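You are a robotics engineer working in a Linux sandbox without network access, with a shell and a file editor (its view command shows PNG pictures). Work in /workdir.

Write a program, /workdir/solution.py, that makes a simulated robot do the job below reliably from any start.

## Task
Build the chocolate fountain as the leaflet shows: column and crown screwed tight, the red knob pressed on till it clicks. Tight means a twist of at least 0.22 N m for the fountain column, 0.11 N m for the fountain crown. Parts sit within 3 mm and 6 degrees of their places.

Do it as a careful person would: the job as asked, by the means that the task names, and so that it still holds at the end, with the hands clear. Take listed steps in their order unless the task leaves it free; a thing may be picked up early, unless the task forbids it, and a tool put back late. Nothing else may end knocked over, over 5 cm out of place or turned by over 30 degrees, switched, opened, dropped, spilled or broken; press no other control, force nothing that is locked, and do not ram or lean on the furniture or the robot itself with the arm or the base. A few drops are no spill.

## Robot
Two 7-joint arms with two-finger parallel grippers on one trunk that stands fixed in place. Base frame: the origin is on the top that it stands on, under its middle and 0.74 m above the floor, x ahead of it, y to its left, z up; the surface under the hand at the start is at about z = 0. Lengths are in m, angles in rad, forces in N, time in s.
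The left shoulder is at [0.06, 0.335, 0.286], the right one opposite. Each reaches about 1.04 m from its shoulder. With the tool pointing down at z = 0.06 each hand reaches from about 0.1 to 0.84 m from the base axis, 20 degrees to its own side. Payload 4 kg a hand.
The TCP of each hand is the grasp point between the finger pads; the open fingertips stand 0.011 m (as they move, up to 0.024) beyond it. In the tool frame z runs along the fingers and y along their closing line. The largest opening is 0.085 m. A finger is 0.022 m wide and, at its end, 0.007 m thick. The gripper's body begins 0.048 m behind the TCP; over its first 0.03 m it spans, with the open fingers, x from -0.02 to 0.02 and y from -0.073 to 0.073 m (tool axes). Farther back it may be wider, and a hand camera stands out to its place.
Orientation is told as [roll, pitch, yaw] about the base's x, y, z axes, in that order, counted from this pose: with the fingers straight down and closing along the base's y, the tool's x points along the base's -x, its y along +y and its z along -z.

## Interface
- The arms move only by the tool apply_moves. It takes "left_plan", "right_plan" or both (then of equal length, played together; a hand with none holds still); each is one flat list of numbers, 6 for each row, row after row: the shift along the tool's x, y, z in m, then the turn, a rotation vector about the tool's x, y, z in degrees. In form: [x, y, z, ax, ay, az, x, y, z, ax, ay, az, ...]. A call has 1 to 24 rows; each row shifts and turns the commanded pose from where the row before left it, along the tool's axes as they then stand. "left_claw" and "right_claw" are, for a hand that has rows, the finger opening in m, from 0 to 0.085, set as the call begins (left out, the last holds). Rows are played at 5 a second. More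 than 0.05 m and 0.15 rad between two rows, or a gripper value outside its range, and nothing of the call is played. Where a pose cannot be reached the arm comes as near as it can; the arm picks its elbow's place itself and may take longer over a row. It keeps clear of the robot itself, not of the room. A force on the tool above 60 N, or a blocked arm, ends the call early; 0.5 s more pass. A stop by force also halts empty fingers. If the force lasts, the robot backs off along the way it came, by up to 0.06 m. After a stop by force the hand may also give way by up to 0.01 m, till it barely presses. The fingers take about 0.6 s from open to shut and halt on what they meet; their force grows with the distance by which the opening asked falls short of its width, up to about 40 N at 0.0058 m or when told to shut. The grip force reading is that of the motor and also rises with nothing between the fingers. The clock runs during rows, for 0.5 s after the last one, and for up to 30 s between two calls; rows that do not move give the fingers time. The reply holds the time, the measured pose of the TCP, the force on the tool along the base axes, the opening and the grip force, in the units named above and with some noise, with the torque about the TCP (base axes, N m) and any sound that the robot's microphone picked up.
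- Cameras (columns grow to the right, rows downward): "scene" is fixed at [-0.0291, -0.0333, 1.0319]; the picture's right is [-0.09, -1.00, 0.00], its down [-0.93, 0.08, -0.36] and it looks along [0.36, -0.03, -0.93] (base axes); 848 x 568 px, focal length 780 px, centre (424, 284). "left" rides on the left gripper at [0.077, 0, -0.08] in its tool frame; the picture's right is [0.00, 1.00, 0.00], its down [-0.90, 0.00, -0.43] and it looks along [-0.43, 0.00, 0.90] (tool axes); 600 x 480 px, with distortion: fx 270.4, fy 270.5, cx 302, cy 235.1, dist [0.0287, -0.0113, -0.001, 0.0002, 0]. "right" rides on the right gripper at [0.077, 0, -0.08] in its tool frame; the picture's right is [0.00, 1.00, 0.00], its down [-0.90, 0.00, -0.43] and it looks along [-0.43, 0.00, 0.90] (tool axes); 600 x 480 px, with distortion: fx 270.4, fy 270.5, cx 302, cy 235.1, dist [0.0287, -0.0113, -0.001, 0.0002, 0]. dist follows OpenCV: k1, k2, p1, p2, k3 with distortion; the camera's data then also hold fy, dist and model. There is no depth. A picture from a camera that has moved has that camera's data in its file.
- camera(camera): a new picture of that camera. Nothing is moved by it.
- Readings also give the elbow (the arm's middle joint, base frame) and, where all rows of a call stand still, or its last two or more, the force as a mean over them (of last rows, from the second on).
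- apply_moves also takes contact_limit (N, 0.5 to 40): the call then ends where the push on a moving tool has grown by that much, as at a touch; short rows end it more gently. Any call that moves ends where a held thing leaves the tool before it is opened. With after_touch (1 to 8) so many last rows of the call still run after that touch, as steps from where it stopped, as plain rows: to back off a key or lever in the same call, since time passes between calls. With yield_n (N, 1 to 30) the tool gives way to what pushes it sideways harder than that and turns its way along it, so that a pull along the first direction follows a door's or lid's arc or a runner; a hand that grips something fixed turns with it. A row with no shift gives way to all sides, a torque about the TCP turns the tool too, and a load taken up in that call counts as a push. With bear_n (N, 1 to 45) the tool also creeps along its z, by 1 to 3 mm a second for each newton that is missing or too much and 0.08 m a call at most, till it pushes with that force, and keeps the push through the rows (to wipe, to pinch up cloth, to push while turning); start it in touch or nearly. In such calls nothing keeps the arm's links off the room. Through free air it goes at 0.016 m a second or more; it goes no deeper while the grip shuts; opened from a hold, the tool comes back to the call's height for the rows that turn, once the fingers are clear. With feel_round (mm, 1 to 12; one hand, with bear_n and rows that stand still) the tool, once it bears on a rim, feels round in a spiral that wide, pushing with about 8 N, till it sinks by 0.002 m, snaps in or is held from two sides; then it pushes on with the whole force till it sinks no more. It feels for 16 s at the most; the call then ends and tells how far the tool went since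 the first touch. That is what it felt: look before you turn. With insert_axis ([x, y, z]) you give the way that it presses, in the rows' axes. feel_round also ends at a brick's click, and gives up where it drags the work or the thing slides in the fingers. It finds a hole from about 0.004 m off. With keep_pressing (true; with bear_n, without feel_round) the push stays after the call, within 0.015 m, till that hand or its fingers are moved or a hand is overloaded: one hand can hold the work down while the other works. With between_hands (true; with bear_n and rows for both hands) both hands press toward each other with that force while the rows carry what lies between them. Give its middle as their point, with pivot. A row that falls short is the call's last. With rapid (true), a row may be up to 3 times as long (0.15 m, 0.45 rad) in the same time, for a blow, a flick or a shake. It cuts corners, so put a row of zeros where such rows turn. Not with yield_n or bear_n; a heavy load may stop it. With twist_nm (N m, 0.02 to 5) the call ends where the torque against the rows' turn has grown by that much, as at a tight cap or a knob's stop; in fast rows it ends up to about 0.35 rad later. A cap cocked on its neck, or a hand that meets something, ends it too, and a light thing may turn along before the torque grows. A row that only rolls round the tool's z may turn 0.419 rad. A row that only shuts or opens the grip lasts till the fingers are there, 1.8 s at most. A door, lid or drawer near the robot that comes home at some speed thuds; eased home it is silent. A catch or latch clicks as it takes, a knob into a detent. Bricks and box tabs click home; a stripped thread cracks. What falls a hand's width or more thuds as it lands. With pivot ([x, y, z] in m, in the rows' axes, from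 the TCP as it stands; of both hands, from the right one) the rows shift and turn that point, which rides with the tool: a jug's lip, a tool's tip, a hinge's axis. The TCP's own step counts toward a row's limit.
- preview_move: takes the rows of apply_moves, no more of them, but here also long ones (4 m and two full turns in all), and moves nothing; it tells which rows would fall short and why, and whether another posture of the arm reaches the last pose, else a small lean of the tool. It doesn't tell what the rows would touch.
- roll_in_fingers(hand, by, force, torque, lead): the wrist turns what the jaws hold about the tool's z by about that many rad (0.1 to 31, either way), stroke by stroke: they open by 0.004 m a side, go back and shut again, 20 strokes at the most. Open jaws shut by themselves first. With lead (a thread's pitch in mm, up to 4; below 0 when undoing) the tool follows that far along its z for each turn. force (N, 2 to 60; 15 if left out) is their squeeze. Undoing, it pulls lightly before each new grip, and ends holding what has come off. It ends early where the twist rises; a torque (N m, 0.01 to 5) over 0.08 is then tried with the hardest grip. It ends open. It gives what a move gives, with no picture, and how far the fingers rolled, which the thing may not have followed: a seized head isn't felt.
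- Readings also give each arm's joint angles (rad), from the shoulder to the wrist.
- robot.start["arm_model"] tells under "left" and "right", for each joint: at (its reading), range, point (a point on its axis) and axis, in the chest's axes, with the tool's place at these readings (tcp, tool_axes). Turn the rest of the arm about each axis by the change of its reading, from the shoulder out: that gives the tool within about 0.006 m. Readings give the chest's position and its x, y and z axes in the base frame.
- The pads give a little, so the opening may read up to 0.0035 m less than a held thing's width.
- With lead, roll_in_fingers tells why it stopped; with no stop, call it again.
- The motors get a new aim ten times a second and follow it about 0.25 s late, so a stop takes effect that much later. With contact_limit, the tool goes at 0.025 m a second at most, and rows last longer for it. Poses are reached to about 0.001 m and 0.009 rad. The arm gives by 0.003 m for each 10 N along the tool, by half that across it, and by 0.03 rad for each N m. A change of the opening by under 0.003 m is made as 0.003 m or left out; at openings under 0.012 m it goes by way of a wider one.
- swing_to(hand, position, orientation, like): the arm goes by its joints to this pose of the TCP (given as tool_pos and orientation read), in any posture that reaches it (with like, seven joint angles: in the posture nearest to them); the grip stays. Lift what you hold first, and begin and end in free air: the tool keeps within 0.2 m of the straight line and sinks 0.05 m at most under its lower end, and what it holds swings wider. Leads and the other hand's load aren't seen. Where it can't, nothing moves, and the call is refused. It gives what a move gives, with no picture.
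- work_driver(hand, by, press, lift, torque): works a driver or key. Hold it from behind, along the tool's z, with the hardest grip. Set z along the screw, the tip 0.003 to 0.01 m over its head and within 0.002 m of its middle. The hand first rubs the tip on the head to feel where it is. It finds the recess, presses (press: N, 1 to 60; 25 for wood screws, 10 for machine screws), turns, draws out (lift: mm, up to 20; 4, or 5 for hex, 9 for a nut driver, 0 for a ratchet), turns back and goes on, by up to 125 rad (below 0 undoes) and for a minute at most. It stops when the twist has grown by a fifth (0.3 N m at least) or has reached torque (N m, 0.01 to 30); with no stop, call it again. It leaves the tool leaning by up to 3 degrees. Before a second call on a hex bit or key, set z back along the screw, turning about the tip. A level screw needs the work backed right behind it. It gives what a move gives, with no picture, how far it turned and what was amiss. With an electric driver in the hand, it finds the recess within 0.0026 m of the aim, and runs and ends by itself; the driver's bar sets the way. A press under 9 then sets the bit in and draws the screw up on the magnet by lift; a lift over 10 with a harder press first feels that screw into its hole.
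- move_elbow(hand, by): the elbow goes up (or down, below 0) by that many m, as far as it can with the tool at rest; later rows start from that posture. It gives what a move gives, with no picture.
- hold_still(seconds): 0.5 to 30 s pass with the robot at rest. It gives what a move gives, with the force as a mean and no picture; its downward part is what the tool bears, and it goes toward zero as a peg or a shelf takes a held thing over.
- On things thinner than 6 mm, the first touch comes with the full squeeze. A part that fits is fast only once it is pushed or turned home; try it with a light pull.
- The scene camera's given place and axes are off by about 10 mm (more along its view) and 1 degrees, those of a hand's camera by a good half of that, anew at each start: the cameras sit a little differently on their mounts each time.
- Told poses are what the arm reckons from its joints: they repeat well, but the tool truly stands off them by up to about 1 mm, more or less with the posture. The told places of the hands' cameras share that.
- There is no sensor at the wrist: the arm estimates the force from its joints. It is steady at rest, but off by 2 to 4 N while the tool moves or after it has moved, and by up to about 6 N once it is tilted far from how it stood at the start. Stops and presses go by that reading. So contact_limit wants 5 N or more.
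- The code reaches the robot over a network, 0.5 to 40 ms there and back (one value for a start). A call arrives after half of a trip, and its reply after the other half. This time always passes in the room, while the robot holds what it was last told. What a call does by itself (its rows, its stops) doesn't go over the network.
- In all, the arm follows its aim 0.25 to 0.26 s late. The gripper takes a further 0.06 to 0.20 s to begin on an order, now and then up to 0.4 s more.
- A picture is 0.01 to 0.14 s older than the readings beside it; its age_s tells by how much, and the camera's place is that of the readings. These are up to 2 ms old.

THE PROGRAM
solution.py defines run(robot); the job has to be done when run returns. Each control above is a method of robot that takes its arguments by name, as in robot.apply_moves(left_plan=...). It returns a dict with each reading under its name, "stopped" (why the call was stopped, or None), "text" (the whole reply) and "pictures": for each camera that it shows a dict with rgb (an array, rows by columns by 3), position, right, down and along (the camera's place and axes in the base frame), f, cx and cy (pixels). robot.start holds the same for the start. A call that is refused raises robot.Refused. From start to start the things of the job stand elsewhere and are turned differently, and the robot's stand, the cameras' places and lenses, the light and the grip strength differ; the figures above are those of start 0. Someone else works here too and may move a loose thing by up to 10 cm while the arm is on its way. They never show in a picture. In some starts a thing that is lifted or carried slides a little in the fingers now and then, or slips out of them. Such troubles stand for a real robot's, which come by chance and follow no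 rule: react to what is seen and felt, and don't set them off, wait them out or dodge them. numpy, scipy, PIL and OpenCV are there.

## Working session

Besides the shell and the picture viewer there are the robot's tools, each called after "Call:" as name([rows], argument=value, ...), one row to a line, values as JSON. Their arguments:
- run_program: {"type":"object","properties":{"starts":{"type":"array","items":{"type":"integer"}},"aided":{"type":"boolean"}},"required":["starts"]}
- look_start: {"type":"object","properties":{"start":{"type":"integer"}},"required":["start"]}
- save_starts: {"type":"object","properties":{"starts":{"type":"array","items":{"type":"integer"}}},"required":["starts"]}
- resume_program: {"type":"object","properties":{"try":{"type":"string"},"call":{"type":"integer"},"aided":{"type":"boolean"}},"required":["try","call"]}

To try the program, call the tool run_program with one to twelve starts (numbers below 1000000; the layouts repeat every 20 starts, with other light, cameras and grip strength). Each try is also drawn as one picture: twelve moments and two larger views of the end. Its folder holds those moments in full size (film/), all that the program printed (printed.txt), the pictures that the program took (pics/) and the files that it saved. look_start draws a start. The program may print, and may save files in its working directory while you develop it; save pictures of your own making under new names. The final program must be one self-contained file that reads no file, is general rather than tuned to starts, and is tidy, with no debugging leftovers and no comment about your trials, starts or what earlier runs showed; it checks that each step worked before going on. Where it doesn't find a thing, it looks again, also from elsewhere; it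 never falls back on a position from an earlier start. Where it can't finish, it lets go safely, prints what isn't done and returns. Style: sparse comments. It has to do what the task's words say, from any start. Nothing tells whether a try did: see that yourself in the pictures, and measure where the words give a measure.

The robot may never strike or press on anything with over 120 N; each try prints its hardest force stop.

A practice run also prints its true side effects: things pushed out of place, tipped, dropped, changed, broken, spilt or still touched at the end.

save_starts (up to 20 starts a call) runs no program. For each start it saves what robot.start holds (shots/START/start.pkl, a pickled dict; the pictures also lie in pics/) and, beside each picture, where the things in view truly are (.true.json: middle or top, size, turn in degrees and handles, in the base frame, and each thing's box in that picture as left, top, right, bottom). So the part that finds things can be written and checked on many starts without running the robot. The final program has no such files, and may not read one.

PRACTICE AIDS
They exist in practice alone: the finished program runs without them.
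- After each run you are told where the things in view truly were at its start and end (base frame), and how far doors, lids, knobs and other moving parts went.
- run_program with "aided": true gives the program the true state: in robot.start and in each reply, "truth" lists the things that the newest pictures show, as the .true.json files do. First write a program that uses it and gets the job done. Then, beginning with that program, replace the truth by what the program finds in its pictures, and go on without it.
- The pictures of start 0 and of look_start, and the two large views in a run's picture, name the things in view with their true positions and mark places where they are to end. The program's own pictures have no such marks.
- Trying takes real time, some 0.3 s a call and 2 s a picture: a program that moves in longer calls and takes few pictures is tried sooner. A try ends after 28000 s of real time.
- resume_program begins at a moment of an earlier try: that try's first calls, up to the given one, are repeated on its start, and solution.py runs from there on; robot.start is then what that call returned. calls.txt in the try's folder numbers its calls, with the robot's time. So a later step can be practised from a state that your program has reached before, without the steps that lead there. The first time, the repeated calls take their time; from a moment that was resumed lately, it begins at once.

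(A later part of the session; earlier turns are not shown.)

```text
  #335 628s l swing<swing<travel p[0.3423 0.0315 0.3127] o[   0.     0.1 -149.9] F[1.5, 1.4, 1.7] w0.0496 q[ 0.8  0.3 -0.1  1.5  0.   1.3 -1.4] dq 0.05 
     fit v[70] locate<come_over stack9: 0.70 [0.3433 0.0324 0.0002] ax[ 0.    -0.003] err [ 0.3  1.2 -0.3] tilt 0
     fit v[70] on_fountain<top_of knob: 0.73 [0.3442 0.0327 0.2457] ax[-0.01  -0.002] err [1.1 0.6 1.2] tilt 0
  #338 632s l grip<press<run p[0.3423 0.0314 0.3128] o[   0.     0.1 -149.9] F[1.1, 1.4, 1.8] w0.0000 q[ 0.8  0.3 -0.1  1.5  0.   1.3 -1.4] 
  #339 632s l go<settle<press p[0.3443 0.0327 0.2989] o[  -0.1    0.1 -149.9] F[-2.0, 0.1, 3.2] w0.0000 q[ 0.8  0.3 -0.1  1.6  0.   1.3 -1.3] 
  #340 634s l press<run<run p[0.3443 0.0324 0.2912] o[   0.     0.1 -149.9] F[-0.3, -0.4, 2.3] w0.0000 q[ 0.8  0.3 -0.1  1.6  0.   1.3 -1.3] >> ['stopped in row 7 (left hand): the force on the tool changed by as much as was asked; the commanded pose now li']
  #341 636s l press<run<run p[0.3456 0.0312 0.2908] o[   0.7    0.2 -149.9] F[-1.4, 0.0, 20.6] w0.0000 q[ 0.8  0.3 -0.1  1.6  0.   1.3 -1.3] 
  #342 639s l press<run<run p[0.3461 0.0301 0.2897] o[   1.1    0.3 -149.9] F[-0.4, 0.8, 31.7] w0.0000 q[ 0.8  0.3 -0.1  1.6  0.   1.2 -1.3] >> ['heard: snap']
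  #343 640s l press<run<run p[0.3445 0.0318 0.3128] o[  -0.1    0.1 -149.9] F[0.2, -1.4, -0.9] w0.0000 q[ 0.8  0.3 -0.1  1.5  0.   1.3 -1.3] 
The fountain is built.
  #344 644s l swing<swing<park p[0.2502 0.3088 0.4504] o[   0.1    0.2 -179.8] F[-1.0, -1.6, 0.0] w0.0000 q[ 0.1 -0.3  0.   1.6 -0.   1.8 -0.1] dq 0.00 
calls 344 looks 71 cpu 64

start 16: the program ran to its end; ended at 654 s after 347 calls; force stops 0; side effects: none; picture: runs/020_start16/film.png
truly, at the start (base frame, m): fountain base middle [0.385, -0.071, 0.042], turned -83.0 degrees; fountain basin middle [0.415, 0.26, 0.021], turned -90.0 degrees; fountain auger middle [0.345, 0.11, 0.097], turned -90.0 degrees; large fountain tier middle [0.381, -0.42, 0.02], turned -106.0 degrees; middle fountain tier middle [0.291, -0.264, 0.02], turned -106.0 degrees; small fountain tier middle [0.236, -0.4, 0.02], turned -106.0 degrees; fountain column middle [0.455, 0.11, 0.079], turned -90.0 degrees; fountain crown middle [0.272, 0.3, 0.019], turned -90.0 degrees; auger knob middle [0.272, 0.2, 0.016], turned -90.0 degrees; basin tray middle [0.375, 0.215, 0.017], turned -90.0 degrees; leaflet middle [0.641, -0.041, 0.133], turned -91.0 degrees; tier tray middle [0.338, -0.351, 0.006], turned -106.0 degrees
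truly, at the end (base frame, m): fountain base middle [0.385, -0.071, 0.042], turned -83.0 degrees; fountain basin middle [0.385, -0.071, 0.072], turned 72.0 degrees; fountain auger middle [0.386, -0.071, 0.163], turned -174.0 degrees; large fountain tier middle [0.385, -0.071, 0.096], turned -91.0 degrees; middle fountain tier middle [0.386, -0.071, 0.131], turned -106.0 degrees; small fountain tier middle [0.385, -0.071, 0.166], turned -61.0 degrees; fountain column middle [0.385, -0.071, 0.133], turned -172.0 degrees; fountain crown middle [0.385, -0.071, 0.213], turned 149.0 degrees; auger knob middle [0.386, -0.071, 0.255], turned 0.0 degrees
the commanded pose now li']
     fit v[70] <genexpr><in_hand knob: 0.73 [ 0.3866 -0.071   0.245 ] ax[-0.005  0.003] err [0.6 1.  0.5] tilt 1
     fit v[70] <genexpr><in_hand knob: 0.75 [ 0.3868 -0.0703  0.2457] ax[-0.004  0.014] err [0.8 1.9 1.2] tilt 1
     fit v[70] seat<insert crown: 0.68 [ 0.3852 -0.0712  0.1982] ax[-0.  0.] err [ 0.2 -0.2 -0.3] tilt 0
     fit v[70] seat<insert auger: 0.67 [ 0.3859 -0.0714  0.073 ] ax[ 0.001 -0.   ] err [-0.1  0.6  0. ] tilt 0
  #334 633s l grip<let_go<put_on p[ 0.3865 -0.0696  0.2794] o[  -0.4  -18.3 -104.9] F[-1.0, 0.3, -2.3] w0.0499 q[ 0.7  0.4  0.   1.5 -0.3  1.1 -1.9] 
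  #335 634s l go<let_go<put_on p[ 0.39   -0.0598  0.3095] o[  -0.3  -18.3 -104.9] F[-2.1, -0.5, -1.1] w0.0499 q[ 0.7  0.4  0.   1.4 -0.3  1.2 -1.9] 
     fit v[71] on_fountain<sits knob: 0.70 [ 0.3854 -0.07    0.2452] ax[0.002 0.   ] err [0.4 1.  0.7] tilt 0
== press knob cpu 61
  #338 637s l swing<swing<travel p[ 0.3847 -0.0711  0.3123] o[   0.1    0.1 -120. ] F[-2.0, -0.1, -1.3] w0.0499 q[ 0.9  0.5  0.   1.2 -0.   1.5 -1.9] dq 0.02 
     fit v[72] locate<come_over stack9: 0.70 [ 0.3852 -0.0702 -0.0002] ax[ 0.    -0.004] err [ 0.3  0.7 -0.7] tilt 0
     fit v[72] on_fountain<top_of knob: 0.49 [ 0.3857 -0.0703  0.2452] ax[ 0.    -0.015] err [0.7 0.6 0.7] tilt 0
  #341 640s l grip<press<run p[ 0.3845 -0.0711  0.3125] o[   0.1    0.  -120. ] F[-1.9, 0.0, -1.6] w0.0000 q[ 0.9  0.5  0.   1.2 -0.   1.5 -1.9] 
  #342 641s l go<settle<press p[ 0.3855 -0.0702  0.2975] o[   0.1    0.  -120. ] F[-1.8, 0.5, 0.0] w0.0000 q[ 0.9  0.5  0.   1.2 -0.   1.4 -1.9] 
  #343 643s l press<run<run p[ 0.3858 -0.0705  0.2912] o[   0.1    0.  -120. ] F[-2.9, -0.6, 1.8] w0.0000 q[ 0.9  0.5  0.   1.2 -0.   1.4 -1.9] >> ['stopped in row 8 (left hand): the force on the tool changed by as much as was asked; the commanded pose now li']
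  #344 645s l press<run<run p[ 0.3867 -0.0716  0.2909] o[   1.    -0.3 -120. ] F[-2.9, 1.5, 20.0] w0.0000 q[ 0.9  0.5  0.   1.2 -0.   1.4 -1.9] 
  #345 647s l press<run<run p[ 0.3869 -0.0723  0.2898] o[   1.3   -0.4 -120. ] F[-3.7, 2.8, 31.5] w0.0000 q[ 0.9  0.5  0.   1.3 -0.   1.4 -1.9] >> ['heard: snap']
  #346 648s l press<run<run p[ 0.3864 -0.0706  0.3083] o[   0.3   -0.1 -120. ] F[-1.0, -0.9, -1.6] w0.0000 q[ 0.9  0.5  0.   1.2 -0.   1.4 -1.9] 
The fountain is built.
  #347 654s l swing<swing<park p[0.2495 0.3088 0.4503] o[   0.1    0.1 -179.9] F[0.5, -1.2, -0.2] w0.0000 q[ 0.1 -0.3  0.   1.6  0.   1.8 -0.1] dq 0.02 
calls 347 looks 73 cpu 62

start 17: the program ran to its end; ended at 658 s after 341 calls; force stops 0; side effects: none; picture: runs/020_start17/film.png
truly, at the start (base frame, m): fountain base middle [0.347, -0.073, 0.042], turned -94.0 degrees; fountain basin middle [0.415, 0.26, 0.021], turned -90.0 degrees; fountain auger middle [0.345, 0.11, 0.097], turned -90.0 degrees; large fountain tier middle [0.382, -0.376, 0.02], turned -85.0 degrees; middle fountain tier middle [0.242, -0.262, 0.02], turned -85.0 degrees; small fountain tier middle [0.239, -0.408, 0.02], turned -85.0 degrees; fountain column middle [0.455, 0.11, 0.079], turned -90.0 degrees; fountain crown middle [0.272, 0.3, 0.019], turned -90.0 degrees; auger knob middle [0.272, 0.2, 0.016], turned -90.0 degrees; basin tray middle [0.375, 0.215, 0.017], turned -90.0 degrees; leaflet middle [0.643, 0.005, 0.133], turned -90.0 degrees; tier tray middle [0.318, -0.326, 0.006], turned -85.0 degrees
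truly, at the end (base frame, m): fountain base middle [0.348, -0.072, 0.042], turned -97.0 degrees; fountain basin middle [0.348, -0.071, 0.072], turned 80.0 degrees; fountain auger middle [0.349, -0.072, 0.163], turned -165.0 degrees; large fountain tier middle [0.347, -0.072, 0.096], turned -85.0 degrees; middle fountain tier middle [0.348, -0.072, 0.131], turned -100.0 degrees; small fountain tier middle [0.348, -0.073, 0.166], turned -40.0 degrees; fountain column middle [0.348, -0.072, 0.133], turned -174.0 degrees; fountain crown middle [0.348, -0.072, 0.213], turned 177.0 degrees; auger knob middle [0.349, -0.072, 0.255], turned -15.0 degrees
2] tilt 0
     fit v[68] <genexpr><in_hand knob: 0.66 [ 0.35   -0.0717  0.2461] ax[0.005 0.006] err [2.  2.3 1.6] tilt 0
     fit v[68] seat<insert crown: 0.72 [ 0.3481 -0.0722  0.1983] ax[0. 0.] err [ 0.1 -0.2 -0.2] tilt 0
     fit v[68] seat<insert auger: 0.66 [ 0.349  -0.0728  0.073 ] ax[ 0. -0.] err [0.  0.1 0. ] tilt 0
  #327 637s l grip<let_go<put_on p[ 0.3507 -0.0705  0.2783] o[   0.   -19.8 -120. ] F[-0.1, 1.0, 0.5] w0.0499 q[ 0.7  0.4  0.   1.5 -0.4  1.2 -1.6] 
  #328 638s l go<let_go<put_on p[ 0.3562 -0.0607  0.3081] o[   0.   -19.8 -119.9] F[-1.6, -0.5, -0.5] w0.0499 q[ 0.7  0.4  0.   1.4 -0.4  1.3 -1.7] 
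     fit v[69] on_fountain<sits knob: 0.71 [ 0.35   -0.0714  0.2459] ax[0.003 0.006] err [1.  1.7 1.4] tilt 0
== press knob cpu 64
  #331 640s l swing<swing<travel p[ 0.3581 -0.0457  0.368 ] o[   2.7  -14.7 -128.5] F[-0.2, 1.1, -1.5] w0.0499 q[ 0.7  0.3  0.   1.3 -0.3  1.5 -1.6] dq 0.01 
  #332 642s l swing<swing<travel p[ 0.3479 -0.0722  0.3129] o[   0.     0.2 -135. ] F[0.3, 1.5, 0.6] w0.0499 q[ 1.   0.4  0.   1.3 -0.   1.4 -1.7] dq 0.01 
     fit v[70] locate<come_over stack9: 0.68 [ 0.349  -0.0713  0.0004] ax[-0.002 -0.004] err [ 0.9  0.6 -0.1] tilt 0
     fit v[70] on_fountain<top_of knob: 0.60 [ 0.35   -0.0718  0.246 ] ax[-0.016 -0.007] err [0.8 1.1 1.5] tilt 0
  #335 645s l grip<press<run p[ 0.3479 -0.0721  0.313 ] o[   0.     0.2 -135. ] F[0.3, 1.5, 0.6] w0.0000 q[ 1.   0.4  0.   1.3 -0.   1.4 -1.7] 
  #336 646s l go<settle<press p[ 0.3494 -0.0715  0.2993] o[   0.     0.2 -135. ] F[1.1, -0.3, 0.0] w0.0000 q[ 1.   0.5  0.   1.3 -0.   1.4 -1.7] 
  #337 648s l press<run<run p[ 0.3497 -0.0724  0.2913] o[   0.     0.2 -135. ] F[0.6, 0.6, 0.4] w0.0000 q[ 1.   0.5  0.   1.3 -0.   1.4 -1.7] >> ['stopped in row 7 (left hand): the force on the tool changed by as much as was asked; the commanded pose now li']
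  #338 650s l press<run<run p[ 0.3508 -0.073   0.2906] o[   0.8    0.  -135. ] F[-0.4, 0.7, 20.7] w0.0000 q[ 1.   0.5  0.   1.3 -0.   1.4 -1.7] 
  #339 652s l press<run<run p[ 0.3508 -0.0734  0.2898] o[   0.9    0.  -135. ] F[-2.6, 5.6, 32.5] w0.0000 q[ 1.   0.5  0.   1.3 -0.   1.3 -1.7] >> ['heard: snap']
  #340 653s l press<run<run p[ 0.3503 -0.0721  0.3108] o[   0.    0. -135.] F[-0.4, 1.9, 0.0] w0.0000 q[ 1.   0.5  0.   1.3 -0.   1.4 -1.7] 
The fountain is built.
  #341 658s l swing<swing<park p[0.2493 0.309  0.4501] o[   0.2    0.1 -179.8] F[1.1, -0.8, 0.8] w0.0000 q[ 0.1 -0.3  0.   1.6 -0.   1.8 -0.1] dq 0.00 
calls 341 looks 71 cpu 64

start 18: the program ran to its end; ended at 649 s after 343 calls; force stops 0; side effects: none; picture: runs/020_start18/film.png
truly, at the start (base frame, m): fountain base middle [0.4, -0.034, 0.042], turned -98.0 degrees; fountain basin middle [0.415, 0.26, 0.021], turned -90.0 degrees; fountain auger middle [0.345, 0.11, 0.097], turned -90.0 degrees; large fountain tier middle [0.436, -0.38, 0.02], turned -91.0 degrees; middle fountain tier middle [0.309, -0.252, 0.02], turned -91.0 degrees; small fountain tier middle [0.29, -0.396, 0.02], turned -91.0 degrees; fountain column middle [0.455, 0.11, 0.079], turned -90.0 degrees; fountain crown middle [0.272, 0.3, 0.019], turned -90.0 degrees; auger knob middle [0.272, 0.2, 0.016], turned -90.0 degrees; basin tray middle [0.375, 0.215, 0.017], turned -90.0 degrees; leaflet middle [0.65, -0.04, 0.133], turned -90.0 degrees; tier tray middle [0.377, -0.323, 0.006], turned -91.0 degrees
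truly, at the end (base frame, m): fountain base middle [0.4, -0.034, 0.042], turned -98.0 degrees; fountain basin middle [0.401, -0.033, 0.072], turned 76.0 degrees; fountain auger middle [0.4, -0.033, 0.163], turned -165.0 degrees; large fountain tier middle [0.4, -0.033, 0.096], turned -82.0 degrees; middle fountain tier middle [0.401, -0.034, 0.131], turned -106.0 degrees; small fountain tier middle [0.401, -0.034, 0.166], turned -44.0 degrees; fountain column middle [0.4, -0.034, 0.133], turned 173.0 degrees; fountain crown middle [0.4, -0.034, 0.213], turned 168.0 degrees; auger knob middle [0.4, -0.033, 0.255], turned 0.0 degrees
 was asked; the commanded pose now li']
     fit v[68] <genexpr><in_hand knob: 0.69 [ 0.4001 -0.0338  0.2462] ax[0.01 0.  ] err [0.2 1.2 1.7] tilt 1
     fit v[68] <genexpr><in_hand knob: 0.71 [ 0.4002 -0.0334  0.2465] ax[0.01  0.004] err [0.3 1.7 2. ] tilt 1
     fit v[68] seat<insert crown: 0.74 [ 0.4004 -0.0343  0.1983] ax[-0.  0.] err [ 0.4 -0.3 -0.2] tilt 0
     fit v[68] seat<insert auger: 0.74 [ 0.3999 -0.0342  0.073 ] ax[ 0. -0.] err [-0.1 -0.2  0. ] tilt 1
  #330 628s l grip<let_go<put_on p[ 0.401  -0.0306  0.2826] o[  -0.4  -20.9 -104.6] F[0.3, -2.0, 0.0] w0.0500 q[ 0.6  0.4  0.   1.5 -0.4  1.1 -1.8] 
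  #331 629s l go<let_go<put_on p[ 0.4044 -0.0197  0.3122] o[  -0.3  -20.9 -104.5] F[-1.2, -0.2, -0.3] w0.0500 q[ 0.6  0.3  0.   1.5 -0.4  1.2 -1.8] 
     fit v[69] on_fountain<sits knob: 0.76 [ 0.4007 -0.0329  0.2456] ax[-0.004  0.   ] err [0.7 1.1 1.1] tilt 0
== press knob cpu 63
  #334 632s l swing<swing<travel p[ 0.3994 -0.034   0.3133] o[   0.2    0.1 -120.1] F[-0.9, -2.5, 1.7] w0.0500 q[ 0.8  0.5  0.   1.2 -0.   1.4 -1.9] dq 0.03 
     fit v[70] locate<come_over stack9: 0.76 [ 0.4012 -0.0332  0.0003] ax[-0.003 -0.002] err [ 1.1  0.7 -0.2] tilt 0
     fit v[70] on_fountain<top_of knob: 0.54 [ 0.4009 -0.0327  0.2457] ax[-0.011 -0.022] err [0.8 1.1 1.2] tilt 0
  #337 635s l grip<press<run p[ 0.4    -0.034   0.3129] o[   0.1    0.  -120. ] F[-0.6, -2.3, 1.0] w0.0000 q[ 0.8  0.5  0.   1.2 -0.   1.4 -1.9] 
  #338 636s l go<settle<press p[ 0.4001 -0.033   0.299 ] o[   0.1    0.  -120. ] F[-0.2, -1.3, 2.6] w0.0000 q[ 0.8  0.5 -0.   1.3  0.   1.4 -1.9] 
  #339 638s l press<run<run p[ 0.4018 -0.0345  0.2919] o[   0.1    0.  -120. ] F[0.7, -1.7, 2.2] w0.0000 q[ 0.8  0.5 -0.   1.3  0.   1.4 -1.9] >> ['stopped in row 8 (left hand): the force on the tool changed by as much as was asked; the commanded pose now li']
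  #340 640s l press<run<run p[ 0.4026 -0.0344  0.2912] o[   0.8   -0.2 -120. ] F[-1.0, -1.1, 20.1] w0.0000 q[ 0.8  0.5 -0.   1.3  0.   1.4 -1.9] 
  #341 642s l press<run<run p[ 0.403  -0.0351  0.2903] o[   1.4   -0.3 -120. ] F[-0.6, 0.4, 32.9] w0.0000 q[ 0.8  0.5 -0.   1.3  0.   1.3 -1.9] >> ['heard: snap']
  #342 643s l press<run<run p[ 0.4019 -0.0337  0.3108] o[   0.1   -0.1 -120. ] F[0.4, -0.3, -0.5] w0.0000 q[ 0.8  0.5 -0.   1.2  0.   1.4 -1.9] 
The fountain is built.
  #343 649s l swing<swing<park p[0.2493 0.3088 0.4498] o[  -0.1   -0.2 -179.7] F[-0.7, -1.7, 0.3] w0.0000 q[ 0.1 -0.3 -0.   1.6  0.   1.8 -0.1] dq 0.00 
calls 343 looks 71 cpu 63
```

```bash
cd /workdir; ls; wc -l src/*.py; cat build.sh; cat dev.py
```

```text
a1.py
a2.py
a3.py
a4.py
a5.py
a6.py
a7.py
a8.py
a9.py
ba0.py
build.sh
cal0.pkl
cal1.pkl
cal2.pkl
clean.py
dbg.py
dev.py
ed.py
ev.py
exp1.py
fing.py
geo.py
kin.py
lib0.py
lib1.py
lib2.py
lib3.py
lib4.py
lint.py
mk.sh
ortho.py
pics
rect.py
runs
sc.pkl
sc.py
sc2.py
sheet.py
shots
solution.py
src
src_017
src_018
src_019
start0
summ.py
t1.py
t10.py
t11.py
t2.py
t3.py
t4.py
t5.py
t6.py
t7.py
t8.py
t9.py
tp.py
truth.pkl
v
vis.py
vt.py
   49 src/a_head.py
  123 src/b_shape.py
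  239 src/c_vision.py
  165 src/d_arm.py
  145 src/e_cell.py
  138 src/f_sight.py
  311 src/g_job.py
 1170 total
#!/bin/bash
# build.sh [dev] : joins src/ into solution.py
cd /workdir
python3 - "$@" <<'P'
import glob,sys
t='\n\n\n'.join(open(f).read().strip('\n') for f in sorted(glob.glob('src/*.py')))+'\n'
open('clean.py','w').write(t)
for extra in sys.argv[1:]: t+='\n\n'+open(extra+'.py').read()
open('solution.py','w').write(t)
P
import pickle, sys, time, traceback
np.set_printoptions(precision=4, suppress=True, linewidth=220)
_LONG = {'base':'fountain base','basin':'fountain basin','column':'fountain column','auger':'fountain auger','large tier':'large fountain tier','middle tier':'middle fountain tier','small tier':'small fountain tier','crown':'fountain crown','knob':'auger knob'}
_D = dict(n=0, looks=[], fits=[], truth={}, depth=0, t0=time.process_time(), job=None)
def _who(k=2, n=3):
    f = sys._getframe(k); out = []
    while f and len(out) < n:
        if f.f_code.co_name not in ('call', 'play', 'line', '<lambda>', '<listcomp>', '<dictcomp>', '_wrapped', '_fit', '_detect', 'build', '_look'): out.append(f.f_code.co_name)
        f = f.f_back
    return '<'.join(out)
class _Robot:
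    def __init__(s, r): s.r, s.start, s.Refused = r, r.start, r.Refused
    def __getattr__(s, name):
        def _wrapped(**k):
            try: r = getattr(s.r, name)(**k)
            except s.r.Refused as e:
                print('REFUSED', name, e, k if name != 'apply_moves' else ''); raise
            _D['n'] += 1
            if name == 'camera':
                _D['truth'] = {t['name']: t for t in r.get('truth', [])}; _D['pic'] = r['pictures'][k['camera']]
            elif name != 'hold_still':
                h = k.get('hand') or ('left' if 'left_plan' in k else 'right')
                extra = [l[:110] for l in r['text'].split('\n') if not l.startswith(('time:', 'left_', 'right_', 'chest', 'left joints', 'right joints'))]
                dq = ' dq %.2f' % np.abs(np.array(r[h + '_joint angles']) - k['like']).max() if 'like' in k else ''
                print('  #%d %.0fs %s %s p%s o%s F%s w%.4f q%s%s %s' % (_D['n'], r['time'], h[0], _who(), np.array(r[h + '_tool_pos']), np.degrees(r[h + '_orientation']).round(1), r[h + '_wrist_force'], r[h + '_grip_width'], np.round(r[h + '_joint angles'], 1), dq, ('>> ' + str(extra)) if extra else ''))
            return r
        return _wrapped
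_look0, _fit0, _detect0, _mount0, _run0 = Arm.look, fit, detect, solve_mount, run
def _look(self):
    v = _look0(self); v.index = len(_D['looks']); v.truth = _D['truth']
    P = dict(_D['pic']); P['rgb'] = cv2.imencode('.png', np.asarray(P['rgb']))[1]
    _D['looks'].append(dict(side=self.side, picture=P, tool=v.tool, opening=v.opening, mount=self.mount.copy(), truth=_D['truth'], call=_D['n'], who=_who()))
    return v
Arm.look = _look
def _name(shape): return next((n for n, s in SHAPES.items() if s is shape), 'stack%d' % len(getattr(shape, 'sections')))
def _report(kind, views, shape, start, pose, score, others, extra):
    n = _name(shape); err = ''
    t = views[-1].truth.get(_LONG.get(n, 'fountain base'))
    if t and pose is not None:
        h = SHAPES.get(n, SHAPES['base']).height
        err = ' err %s tilt %s' % (((pose[0] + pose[1] * h / 2 - t['centre']) * 1000).round(1), t['tilt'])
    print('     %s v%s %s %s: %.2f %s%s' % (kind, [v.index for v in views] if len(views) < 3 else 'all', _who(3, 2), n, score, '' if pose is None else '%s ax%s' % (pose[0], pose[1][:2].round(3)), err))
    _D['fits'].append(dict(kind=kind, views=[v.index for v in views], mount=[getattr(v, 'used', None) for v in views], name=n, start=start, pose=pose, score=score, others=[(_name(s), p) for s, p in others], extra=extra, who=_who(3, 2), built=dict(_D['job'].cell.built)))
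def _fit(views, shape, pose, spread, others=(), pivot=0.0):
    r = _fit0(views, shape, pose, spread, others, pivot)
    if not _D['depth'] and 'survey' not in _who(2, 1): _report('fit', views, shape, pose, *r, others, (spread, pivot))
    return r
def _detect(views, shape, middle, half, z, taken=(), doubt=0.001):
    _D['depth'] += 1
    r = _detect0(views, shape, middle, half, z, taken, doubt)
    _D['depth'] -= 1
    _report('det', views, shape, middle, *r, taken, (half, z, doubt))
    return r
def solve_mount(sightings, mount):
    r = _mount0(sightings, mount); print('     mount', len(sightings), (r[0][:3] * 1000).round(1), np.degrees(r[0][3:]).round(2), 'misfit %.2f' % r[1]); return r
_remount0 = View.remount
def _remount(self, mount): self.used = mount; _remount0(self, mount)
View.remount = _remount
fit, detect = _fit, _detect
_init0 = Job.__init__
def _init(self, robot): _init0(self, robot); _D['job'] = self
Job.__init__ = _init
for _m in ('put_on', 'screw', 'press'):
    def _mk(f, m):
        def _wrapped(self, name):
            print('==', m, name, 'cpu %.0f' % (time.process_time() - _D['t0']))
            c = self.cell
            _D.setdefault('states', {})[_D['n']] = dict(step=(m, name), places=dict(c.places), built=dict(c.built), far=c.far, left=c.left, fixtures=c.fixtures, mounts=[a.mount for a in c.arms], held=[a.held for a in c.arms], parked=[a.parked for a in c.arms], arm=c.arms.index(self.arm), steps=len(self.steps))
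            return f(self, name)
        return _wrapped
    setattr(Job, _m, _mk(getattr(Job, _m), _m))
def run(robot):
    try: _run0(_Robot(robot))
    except Exception: traceback.print_exc(file=sys.stdout)
    finally:
        pickle.dump({k: _D.get(k) for k in ('looks', 'fits', 'states')}, open('log.pkl', 'wb'))
        print('calls', _D['n'], 'looks', len(_D['looks']), 'cpu %.0f' % (time.process_time() - _D['t0']))
```

```bash
cd /workdir; cat src/a_head.py src/b_shape.py src/d_arm.py src/e_cell.py
```

```text
"""Builds the chocolate fountain: finds the parts with the hand cameras, stacks, screws and presses them."""
from collections import namedtuple

import cv2
import numpy as np
from scipy.optimize import least_squares
from scipy.spatial.distance import cdist
from scipy.spatial.transform import Rotation as Rot

UP = np.array([0.0, 0.0, 1.0])
DOWN = np.diag([-1.0, 1.0, -1.0])
CAMERA_AT = np.array([0.077, 0.0, -0.08])
TRAY = 0.004
FINEST_TURN = 0.009


def unit(v):
    return v / (np.linalg.norm(v, axis=-1, keepdims=True) + 1e-12)


def orient(yaw=0.0, pitch=0.0, roll=0.0):
    return Rot.from_euler('xyz', [roll, pitch, yaw], degrees=True).as_matrix() @ DOWN


def spin(degrees):
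    return Rot.from_euler('z', degrees, degrees=True).as_matrix()


def tilted(axis):
    """The shortest turn that takes the vertical into this axis."""
    x, y, z = axis
    k = 1 / (1 + z)
    return np.array([[1 - k * x * x, -k * x * y, x], [-k * x * y, 1 - k * y * y, y], [-x, -y, z]])


def flat(v):
    return v * [1, 1, 0]


def circle(r, z, n):
    a = np.linspace(0, 2 * np.pi, n, endpoint=False)
    return np.c_[r * np.cos(a), r * np.sin(a), np.full(n, z)]


def finger_reach(opening):
    """How far the fingertips stand beyond the TCP."""
    return 0.05715 * np.sqrt(1 - (opening / 0.1143 - 0.099) ** 2) - 0.0327


class Shape:
    """A body of revolution: half sections, circular edges and straight flanks as (radius, height) in mm.

    Its pose is (foot, axis).
    """
    CELL = 0.0005

    def __init__(self, sections, rings, flanks=(), colour='pale'):
        self.sections = [np.array(s) / 1000 for s in sections]
        self.rings = np.reshape(rings, (-1, 2)) / 1000
        self.flanks = np.reshape(flanks, (-1, 2, 2)) / 1000
        self.colour = colour
        self.radius, self.height = np.vstack(self.sections).max(0)
        solid = np.zeros((int(self.height / self.CELL) + 4, int(self.radius / self.CELL) + 4), np.uint8)
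        for section in self.sections:
            cv2.fillPoly(solid, [np.rint(section / self.CELL + [0, 1]).astype(np.int32)], 1)
        self.solid = cv2.erode(solid, np.ones((3, 3), np.uint8)) > 0
        cells = np.argwhere(self.solid) * self.CELL
        z, r = cells[np.random.default_rng(0).choice(len(cells), 40)].T
        self.inside = circle(1, 0, 40) * r[:, None] + UP * z[:, None]

    @classmethod
    def stack(cls, levels):
        """Shapes at their heights as one, which is known by the colour of the second."""
        raised = [(shape, UP[1:] * z) for shape, z in levels]
        whole = cls([(s + up) * 1000 for shape, up in raised for s in shape.sections],
                    np.vstack([shape.rings + up for shape, up in raised]) * 1000,
                    np.vstack([shape.flanks + up for shape, up in raised]) * 1000)
        whole.inside = levels[1][0].inside + UP * levels[1][1]
        return whole

    def hides(self, pose, points, eye):
        R = tilted(pose[1])
        points, eye = (points - pose[0]) @ R, (eye - pose[0]) @ R
        way = unit(eye - points)
        nearest = ((UP * self.height / 2 - points) * way).sum(1)
        span = np.hypot(self.radius, self.height / 2)
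        near = np.linalg.norm(points + way * nearest[:, None] - UP * self.height / 2, axis=1) < span
        steps = np.maximum(nearest[near, None] + np.arange(-span, span, 0.0015), 0.001).astype(np.float32)
        x, y, z = (p[:, None] + w[:, None] * steps for p, w in zip(np.float32(points[near].T), np.float32(way[near].T)))
        rows, columns = self.solid.shape
        r = np.minimum(np.sqrt(x * x + y * y) / self.CELL + 0.5, columns - 1).astype(int)
        near[near] = self.solid[(z / self.CELL + 1.5).clip(0, rows - 1).astype(int), r].any(1)
        return near

    def outline(self, pose, eye, spacing):
        """Points and tangents, in the shape's own axes, of the lines that it may show to an eye."""
        eye = (eye - pose[0]) @ tilted(pose[1])
        points = [circle(r, z, int(np.clip(2 * np.pi * r / spacing, 12, 100))) for r, z in self.rings]
        tangents = [unit(np.cross(UP, ring)) for ring in points]
        for (r0, z0), (r1, z1) in self.flanks:
            cos = (r0 + (r1 - r0) / (z1 - z0) * (eye[2] - z0)) / (np.hypot(eye[0], eye[1]) + 1e-9)
            if abs(cos) > 0.9:
                continue
            for a in np.arctan2(eye[1], eye[0]) + np.array([1, -1]) * np.arccos(cos):
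                low, high = (np.array([r * np.cos(a), r * np.sin(a), z]) for r, z in ((r0, z0), (r1, z1)))
                n = int(np.clip(np.linalg.norm(np.cross(high - low, unit(eye - low))) / spacing, 2, 30))
                points.append(low + np.linspace(0.1, 0.9, n)[:, None] * (high - low))
                tangents.append(np.tile(unit(high - low), (n, 1)))
        return np.vstack(points), np.vstack(tangents)


def tier(skirt, outer, inner):
    waist = (skirt + outer) / 2 + 2
    return Shape([[(skirt, 0), (waist, 12), (outer, 20), (outer, 32), (inner, 32), (inner, 20), (waist - 3, 10),
                   (skirt - 3, 0)]],
                 [(outer, 32), (inner, 32), (skirt, 0), (outer, 20), (inner, 20)], [((outer, 20), (outer, 32))])


SHAPES = {
    'base': Shape([[(0, 0), (60, 0), (60, 7), (72, 7), (62.5, 51), (58.5, 55), (12.5, 55), (12.5, 70), (10, 73),
                    (3, 73), (3, 83), (0, 83)]],
                  [(72.3, 6.5), (58.3, 54.5), (12.6, 70)], [((71.5, 9), (63, 50))], 'red'),
    'basin': Shape([[(13, 0), (62, 0), (82, 12), (92, 34), (86.8, 34), (77, 14), (60, 3), (13, 3)]],
                   [(92.1, 34), (86.8, 34), (13.2, 3)]),
    'column': Shape([[(13, 0), (24.5, 0), (24.5, 39), (22, 40), (22, 74.5), (19.5, 75.5), (19.5, 110), (17, 111),
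                      (17, 149), (13, 149)]],
                    [(17, 149), (13.1, 149), (19.5, 110), (22, 74.5), (24.5, 39), (24.5, 0)],
                    [((24.5, 0), (24.5, 39)), ((22, 41), (22, 74)), ((19.5, 76), (19.5, 110)),
                     ((17, 112), (17, 146))]),
    'auger': Shape([[(0, 0), (11.3, 0), (11.3, 10), (10, 10), (10, 130), (5.9, 130), (5.9, 179), (0, 180)]],
                   [(5.7, 179), (5.75, 178.9), (11.3, 0)], [((5.9, 135), (5.9, 179)), ((10.6, 0), (10.6, 130))],
                   'dark'),
    'large tier': tier(66.8, 26.5, 22.4),
    'middle tier': tier(53.8, 24.1, 19.8),
    'small tier': tier(40.8, 21.6, 17.4),
    'crown': Shape([[(18, 0), (22, 0), (22, 12), (27.8, 20), (27.8, 29), (25.6, 29), (25.6, 21), (19, 13),
                     (12.8, 13), (12.8, 10), (18, 10)]],
                   [(27.8, 29), (25.6, 29), (22, 0), (12.8, 13), (27.8, 20)],
                   [((27.8, 20), (27.8, 29)), ((22, 0), (22, 12))], 'gold'),
    'knob': Shape([[(0, 0), (10.8, 0), (10.8, 19.4), (7.2, 23), (0, 23)]],
                  [(10.8, 19.4), (7.2, 23), (10.6, 0)], [((10.8, 0), (10.8, 19))], 'red'),
}
HOLDER = Shape([[(0, 0), (14.3, 0), (14.3, 27), (0, 27)]], [])

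# Width and opening of the grip, height of the fingertips on the part, leans of the hand, the height at which the part
# comes to rest on the fountain, the heights on the way down at which it is lined up by sight, and its sideways play.
Part = namedtuple('Part', 'width opening tips leans rest sights play')
LEANS = (0, -20, -35, 20)
PARTS = {
    'basin': Part(0.005, 0.026, 0.016, (21.3, -21.3), 0.055, (0.092,), 0.003),
    'column': Part(0.034, 0.06, 0.122, LEANS, 0.064, (0.092,), 0.003),
    'auger': Part(0.012, 0.04, 0.147, LEANS[:3], 0.073, (), 0.0025),
    'large tier': Part(0.053, 0.085, 0.0215, (65,), 0.080, (0.192, 0.118), 0.0015),
    'middle tier': Part(0.048, 0.08, 0.0215, (65,), 0.115, (0.192, 0.153), 0.0015),
    'small tier': Part(0.043, 0.075, 0.0215, (65,), 0.150, (0.192,), 0.0015),
    'crown': Part(0.0556, 0.085, 0.014, LEANS, 0.204, (0.215,), 0.0015),
    'knob': Part(0.0216, 0.05, 0.008, LEANS, 0.2445, (0.260,), 0.0015),
}
TORQUES = {'column': 0.29, 'crown': 0.18}
THREAD_PITCH, THREAD_LENGTH = 0.003, 0.006


def grasp(name, lean):
    """The tool's pose in the part's own axes, and how far it backs off to clear the part's top."""
    part, angle = PARTS[name], np.radians(lean)
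    if name == 'basin':
        R = orient(roll=lean)
        tip = np.array([0.0, -0.0893 * np.sign(lean), SHAPES[name].height]) + 0.018 * R[:, 2]
    else:
        R = orient(pitch=lean)
        tip = UP * (part.tips + 0.011 * (np.cos(angle) + abs(np.sin(angle)))) + 0.011 * R[:, 2]
    return tip - finger_reach(part.width) * R[:, 2], R, (SHAPES[name].height + 0.016 - part.tips) / np.cos(angle)
class Trouble(Exception):
    pass


def ball_joint(M, sign):
    """The angles about z, y and z that make up these turns."""
    return np.c_[np.arctan2(sign * M[:, 1, 2], sign * M[:, 0, 2]), sign * np.arccos(M[:, 2, 2].clip(-1, 1)),
                 np.arctan2(sign * M[:, 2, 1], -sign * M[:, 2, 0])]


class Chain:
    """The joints of one arm."""

    def __init__(self, start, side):
        model = start['arm_model'][side]
        chest, axes = np.array(start['chest position']), np.array(start['chest axes'])
        self.at, self.limits = np.array(model['at']), np.array(model['range'])
        self.points, self.axes = model['point'] @ axes + chest, unit(model['axis'] @ axes)
        self.tool = model['tcp'] @ axes + chest, Rot.from_matrix((model['tool_axes'] @ axes).T).as_matrix()
        joints, tcp, R = self.forward(np.vstack([np.zeros(7), np.eye(7)]))
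        self.stretched = R[0]
        self.signs = np.sign(Rot.from_matrix(R[1:] @ R[0].T).as_rotvec().sum(1))
        self.shoulder = np.r_[joints[0, 0, :2], joints[0, 1, 2]]
        self.upper, self.fore, self.hand = np.diff([*joints[0, 1::2, 2], tcp[0, 2]])

    def forward(self, q):
        R, shift, joints = np.tile(np.eye(3), (len(q), 1, 1)), 0, []
        for point, axis, angle in zip(self.points, self.axes, (q - self.at).T):
            joints.append(R @ point + shift)
            R = R @ Rot.from_rotvec(angle[:, None] * axis).as_matrix()
            shift = joints[-1] - R @ point
        return np.stack(joints, 1), R @ self.tool[0] + shift, R @ self.tool[1]

    def postures(self, points, R, swivel=0.0):
        """Joint angles with the elbow swung out by this angle from its highest place."""
        reach = points - self.hand * R[:, 2] - self.shoulder
        x, y, z = reach.T
        cos = (x * x + y * y + z * z - self.upper ** 2 - self.fore ** 2) / (2 * self.upper * self.fore)
        bend = np.arccos(cos.clip(-1, 1))
        lean = np.arctan2(np.hypot(x, y), z) - np.angle(self.upper + self.fore * np.exp(1j * bend))
        upper = Rot.from_rotvec(swivel * unit(reach)) * Rot.from_euler('ZY', np.c_[np.arctan2(y, x), lean])
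        wrist = (upper * Rot.from_euler('Y', bend[:, None])).inv().as_matrix() @ R @ self.stretched.T
        return np.c_[ball_joint(upper.as_matrix(), np.sign(lean)), bend, ball_joint(wrist, 1)] * self.signs

    def ease(self, q):
        """How far a run of postures keeps from joint limits, singular postures and jumps."""
        limits = np.minimum(q - self.limits[:, 0], self.limits[:, 1] - q) * [1, 1, 1, 2.5, 1, 1, 1]
        return min(limits.min(), q[:, 3].min() - 0.3, np.abs(q[:, 5]).min() - 0.2, 1 - np.abs(np.diff(q, axis=0)).max())

    def body(self, q, opening, load=()):
        """Balls that cover the arm, the hand and the points of its load, for each posture."""
        joints, tcp, R = self.forward(q)
        w, tip = opening / 2, finger_reach(opening)
        hand = np.array([(0, 0, z, 0.047) for z in (-0.31, -0.25, -0.2, -0.15, -0.11)] + [(0.05, 0, -0.13, 0.035)]
                        + [ball for s in (1, -1) for ball in (
                            (0.072, s * 0.03, -0.105, 0.03), (0, s * (0.032 + w / 2), -0.06, 0.022),
                            (0, s * (w + 0.012), tip - 0.04, 0.018), (0, s * (w + 0.003), tip - 0.01, 0.013))]
                        + [(*point, 0.003) for point in load])
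        links = np.concatenate([np.linspace(joints[:, i], joints[:, i + 2], 5, axis=1)[:, 1:] for i in (1, 3)], 1)
        return (np.concatenate([links, tcp[:, None] + hand[:, :3] @ R.transpose(0, 2, 1)], 1),
                np.r_[np.full(8, 0.052), hand[:, 3]])


class Arm:
    """One arm's moves and readings. What it holds is (name, foot, axis) in the tool's axes."""

    def __init__(self, robot, side, readings):
        self.robot, self.side, self.readings = robot, side, readings
        self.chain = Chain(robot.start, side)
        self.mount = np.zeros(6)
        self.held = None
        self.parked = False
        self.clicked = False

    def read(self, what):
        return np.array(self.readings[f'{self.side}_{what}'], float)

    @property
    def pose(self):
        return self.read('tool_pos'), Rot.from_euler('xyz', self.read('orientation')).as_matrix() @ DOWN

    @property
    def joints(self):
        return self.read('joint angles')

    @property
    def opening(self):
        return float(self.read('grip_width').clip(0, 0.085))

    @property
    def held_pose(self):
        p, R = self.pose
        return p + R @ self.held[1], R @ self.held[2]

    @property
    def load(self):
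        if not self.held:
            return np.zeros((0, 3))
        shape = SHAPES[self.held[0]]
        return carried(self.held[1:], np.vstack([circle(shape.radius, z, 10) for z in (0, shape.height)]))

    def hold(self, name, pose):
        p, R = self.pose
        self.held = name, (pose[0] - p) @ R, pose[1] @ R

    def call(self, control, **arguments):
        try:
            reply = getattr(self.robot, control)(**arguments)
        except self.robot.Refused as refusal:
            raise Trouble(f'a move was refused: {refusal}') from None
        self.readings.update(reply)
        sounds = ' '.join(line for line in reply['text'].split('\n') if 'heard' in line)
        self.clicked |= 'snap' in sounds or 'click' in sounds
        if self.held and ('left the tool' in (reply['stopped'] or '') or self.opening < PARTS[self.held[0]].width / 2):
            name, self.held = self.held[0], None
            raise Trouble(f'the {name} slipped from the fingers')
        return reply

    def play(self, rows, claw=None, **options):
        if claw is not None:
            options[f'{self.side}_claw'] = claw
        return self.call('apply_moves', **{f'{self.side}_plan': np.ravel(rows).tolist()}, **options)

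    def line(self, p, R=None, step=0.035, **options):
        here, axes = self.pose
        turn = np.zeros(3) if R is None else Rot.from_matrix(axes.T @ R).as_rotvec()
        turn *= np.linalg.norm(turn) > FINEST_TURN
        n = int(np.clip(np.ceil(max(np.linalg.norm(p - here) / step, np.linalg.norm(turn) / 0.12)), 1, 24))
        shifts = Rot.from_rotvec(-np.arange(n)[:, None] / n * turn).apply((p - here) @ axes / n)
        return self.play(np.c_[shifts, np.tile(np.degrees(turn) / n, (n, 1))], **options)['stopped']

    def go(self, p, R=None, **options):
        stopped = self.line(p, R, **options)
        if stopped or np.linalg.norm(self.pose[0] - p) > 0.02:
            raise Trouble(f'the {self.side} hand did not get through: {stopped or "out of reach"}')

    def settle(self, target, R, point=np.zeros(3), slack=0.0008):
        """Brings a point that rides with the tool to the target."""
        for _ in range(4):
            here, axes = self.pose
            shift = target - here - axes @ point
            if Rot.from_matrix(axes.T @ R).magnitude() > FINEST_TURN:
                self.go(target - R @ point, R)
            elif np.linalg.norm(shift * [1, 1, 0.5]) > slack:
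                self.go(here + shift)
            else:
                break

    def grip(self, opening):
        self.play(np.zeros((4, 6)), opening)

    def swing(self, goal):
        start = self.joints
        pieces = int(np.ceil((np.abs(goal - start) / [1, 1, 1, 1, 1, 1, 2.6]).max() + 1e-6))
        stages = np.linspace(start, goal, pieces + 1)[1:]
        for q, p, R in zip(stages, *self.chain.forward(stages)[1:]):
            reply = self.call('swing_to', hand=self.side, position=p.tolist(), like=q.tolist(),
                              orientation=Rot.from_matrix(R @ DOWN).as_euler('xyz').tolist())
            if reply['stopped']:
                raise Trouble(f'the {self.side} arm did not get through: {reply["stopped"]}')

    def look(self):
        self.call('hold_still', seconds=0.5)
        picture = self.robot.camera(camera=self.side)['pictures'][self.side]
        return View(picture, self.pose, self.opening, self.mount)
# A way is a run of straight moves at one orientation. It begins above everything that stands on the table.
Way = namedtuple('Way', 'R points bias')
Plan = namedtuple('Plan', 'cost R points posture')


class Cell:
    """Where things stand, and how the arms get about among them. The base's place stands for all built on it."""

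    def __init__(self, robot):
        readings = dict(robot.start)
        self.arms = [Arm(robot, side, readings) for side in ('right', 'left')]
        self.places = {}
        self.built = {'base': 0.0}
        self.fixtures = [(np.zeros(3), 0.08, 0.4)]
        self.far, self.left = 0.44, 0.41
        self.rests = {}
        for arm, y in zip(self.arms, (-0.48, 0.31)):
            self.rests[arm] = arm.chain.postures(np.array([[0.25, y, 0.45]]), orient(180))[0]

    def shape(self, name):
        if name == 'base' and len(self.built) > 1:
            return Shape.stack([(SHAPES[part], z) for part, z in self.built.items()])
        return SHAPES[name]

    def level(self, name):
        return self.places['base'][0] + UP * self.built[name], UP

    def standing(self, *spare):
        things = [(SHAPES[name], pose) for name, pose in self.places.items() if name not in (*spare, 'base')]
        if 'base' not in spare and 'base' in self.places:
            things += [(SHAPES[name], self.level(name)) for name in self.built if name not in spare]
        return things

    def others(self, name):
        """Everything that may hide the named thing."""
        things = self.standing(name)
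        things += [(SHAPES[arm.held[0]], arm.held_pose) for arm in self.arms if arm.held and arm.held[0] != name]
        if name == 'auger' and name in self.places:
            things.append((HOLDER, self.places[name]))
        return things

    @property
    def ceiling(self):
        return 0.02 + max([0.19] + [foot[2] + shape.height for shape, (foot, _) in self.standing()])

    def partner(self, arm):
        return self.arms[arm is self.arms[0]]

    def obstacles(self, arm, spare=(), parked=True):
        other = self.partner(arm)
        balls, radii = other.chain.body((self.rests[other] if parked else other.joints)[None], 0.085)
        return self.fixtures + [(foot, shape.radius, foot[2] + shape.height)
                                for shape, (foot, _) in self.standing(*spare)], balls[0], radii

    def room(self, balls, radii, obstacles):
        """The least clearance of each posture. Hands keep over the parts' own area, the less so the higher they are."""
        posts, other_balls, other_radii = obstacles
        x, y, z = np.moveaxis(balls, 2, 0)
        room = np.minimum(self.far + np.minimum(0.025 + 0.7 * z, 0.21) - x, self.left - y)
        for foot, radius, top in posts:
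            room = np.minimum(room, np.hypot((np.hypot(x - foot[0], y - foot[1]) - radius).clip(0), (z - top).clip(0)))
        apart = cdist(balls.reshape(-1, 3), other_balls) - other_radii - 0.02
        return (np.minimum(room, apart.min(1).reshape(room.shape)) - radii).min(1)

    def plan(self, arm, ways, opening, *spare):
        """The easiest and clearest of these ways for an arm, or None."""
        obstacles = self.obstacles(arm, spare)
        plans = []
        for R, points, bias in ways:
            dense = np.vstack([np.linspace(a, b, 2 + int(np.linalg.norm(b - a) / 0.04))
                               for a, b in zip(points, points[1:] + points[-1:])])
            for swivel in (0.0, -0.3, 0.3, -0.6, 0.6):
                q = arm.chain.postures(dense, R, swivel)
                ease = arm.chain.ease(q)
                room = self.room(*arm.chain.body(q, opening), obstacles).min() if ease > 0.08 else 0
                if room > 0.003:
                    detour = 0.15 * np.abs(q[0] - arm.joints)[4:] @ [1, 1, 0.3] + abs(swivel)
                    plans.append(Plan(bias + 0.15 / ease + 0.05 / room + detour, R, points, q[0]))
        return min(plans, key=lambda plan: plan.cost, default=None)

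    def route(self, arm, goal):
        """A posture to pass through, so that the swing to the goal keeps clear and above everything."""
        start, obstacles = arm.joints, self.obstacles(arm, parked=False)
        scatter = np.random.default_rng(0).normal(size=(300, 7)) * [0.4, 0.3, 0.3, 0.4, 0.4, 0.5, 0.8]
        vias = ((start + goal) / 2 + scatter * np.linspace(0, 1.5, 300)[:, None])
        for vias in (vias[:1], vias.clip(arm.chain.limits[:, 0] + 0.1, arm.chain.limits[:, 1] - 0.1)):
            paths = np.concatenate([np.linspace(start, vias, 12, axis=1), np.linspace(vias, goal, 12, axis=1)], 1)
            balls, radii = arm.chain.body(paths.reshape(-1, 7), arm.opening, arm.load)
            room = np.minimum(self.room(balls, radii, obstacles), (balls[..., 2] - radii).min(1) + 0.03 - self.ceiling)
            room = room.reshape(len(vias), -1)
            if room.min() >= min(0.02, room[0, 0], room[0, -1]) - 0.002:
                return None
        length = np.linalg.norm(vias - start, axis=1) + np.linalg.norm(goal - vias, axis=1)
        best = np.argmin(length + 100 * (0.025 - room).clip(0).sum(1))
        if room[best].min() < min(0.005, room[0, 0], room[0, -1]) - 0.01:
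            raise Trouble(f'the {arm.side} arm has no clear way')
        return vias[best]

    def headroom(self, arm, R):
        """The TCP's height at which the hand and its load pass over everything."""
        return self.ceiling - (np.vstack([arm.load, UP * 0.025]) @ R[2]).min().clip(max=-0.025)

    def rise(self, arm):
        p, R = arm.pose
        if p[2] < self.headroom(arm, R) - 0.01:
            arm.go(flat(p) + UP * self.headroom(arm, R), R)

    def swing(self, arm, goal):
        self.rise(arm)
        if np.abs(goal - arm.joints).max() > 0.02:
            via = self.route(arm, goal)
            if via is not None:
                arm.swing(via)
            arm.swing(goal)

    def park(self, arm):
        if not arm.parked:
            self.swing(arm, self.rests[arm])
            arm.parked = True

    def travel(self, arm, plan):
        if plan is None:
            raise Trouble(f'the {arm.side} arm cannot get there')
        self.park(self.partner(arm))
        arm.parked = False
        self.swing(arm, plan.posture)

    def overlook(self, arm, spot, yaw, height=0.0):
        """A picture from above, with the spot in the clear part of it."""
        ways = []
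        for turn, lean in np.ndindex(5, 3):
            R = orient(yaw + 15 * (turn - 2), 15 * (1 - lean))
            z = max(height, self.headroom(arm, R))
            ways.append(Way(R, [aimed(spot, R, R @ [-0.25, 0, 1], z)], 0.3 * abs(turn - 2) + abs(lean - 1)))
        plan = self.plan(arm, ways, arm.opening)
        if plan:
            self.travel(arm, plan)
            return arm.look()
        return None


def aimed(spot, R, ray, z):
    """The TCP's place at height z from which the camera sees a spot along a ray."""
    eye = R @ CAMERA_AT
    return spot - ray * (spot[2] - z - eye[2]) / ray[2] - eye
```

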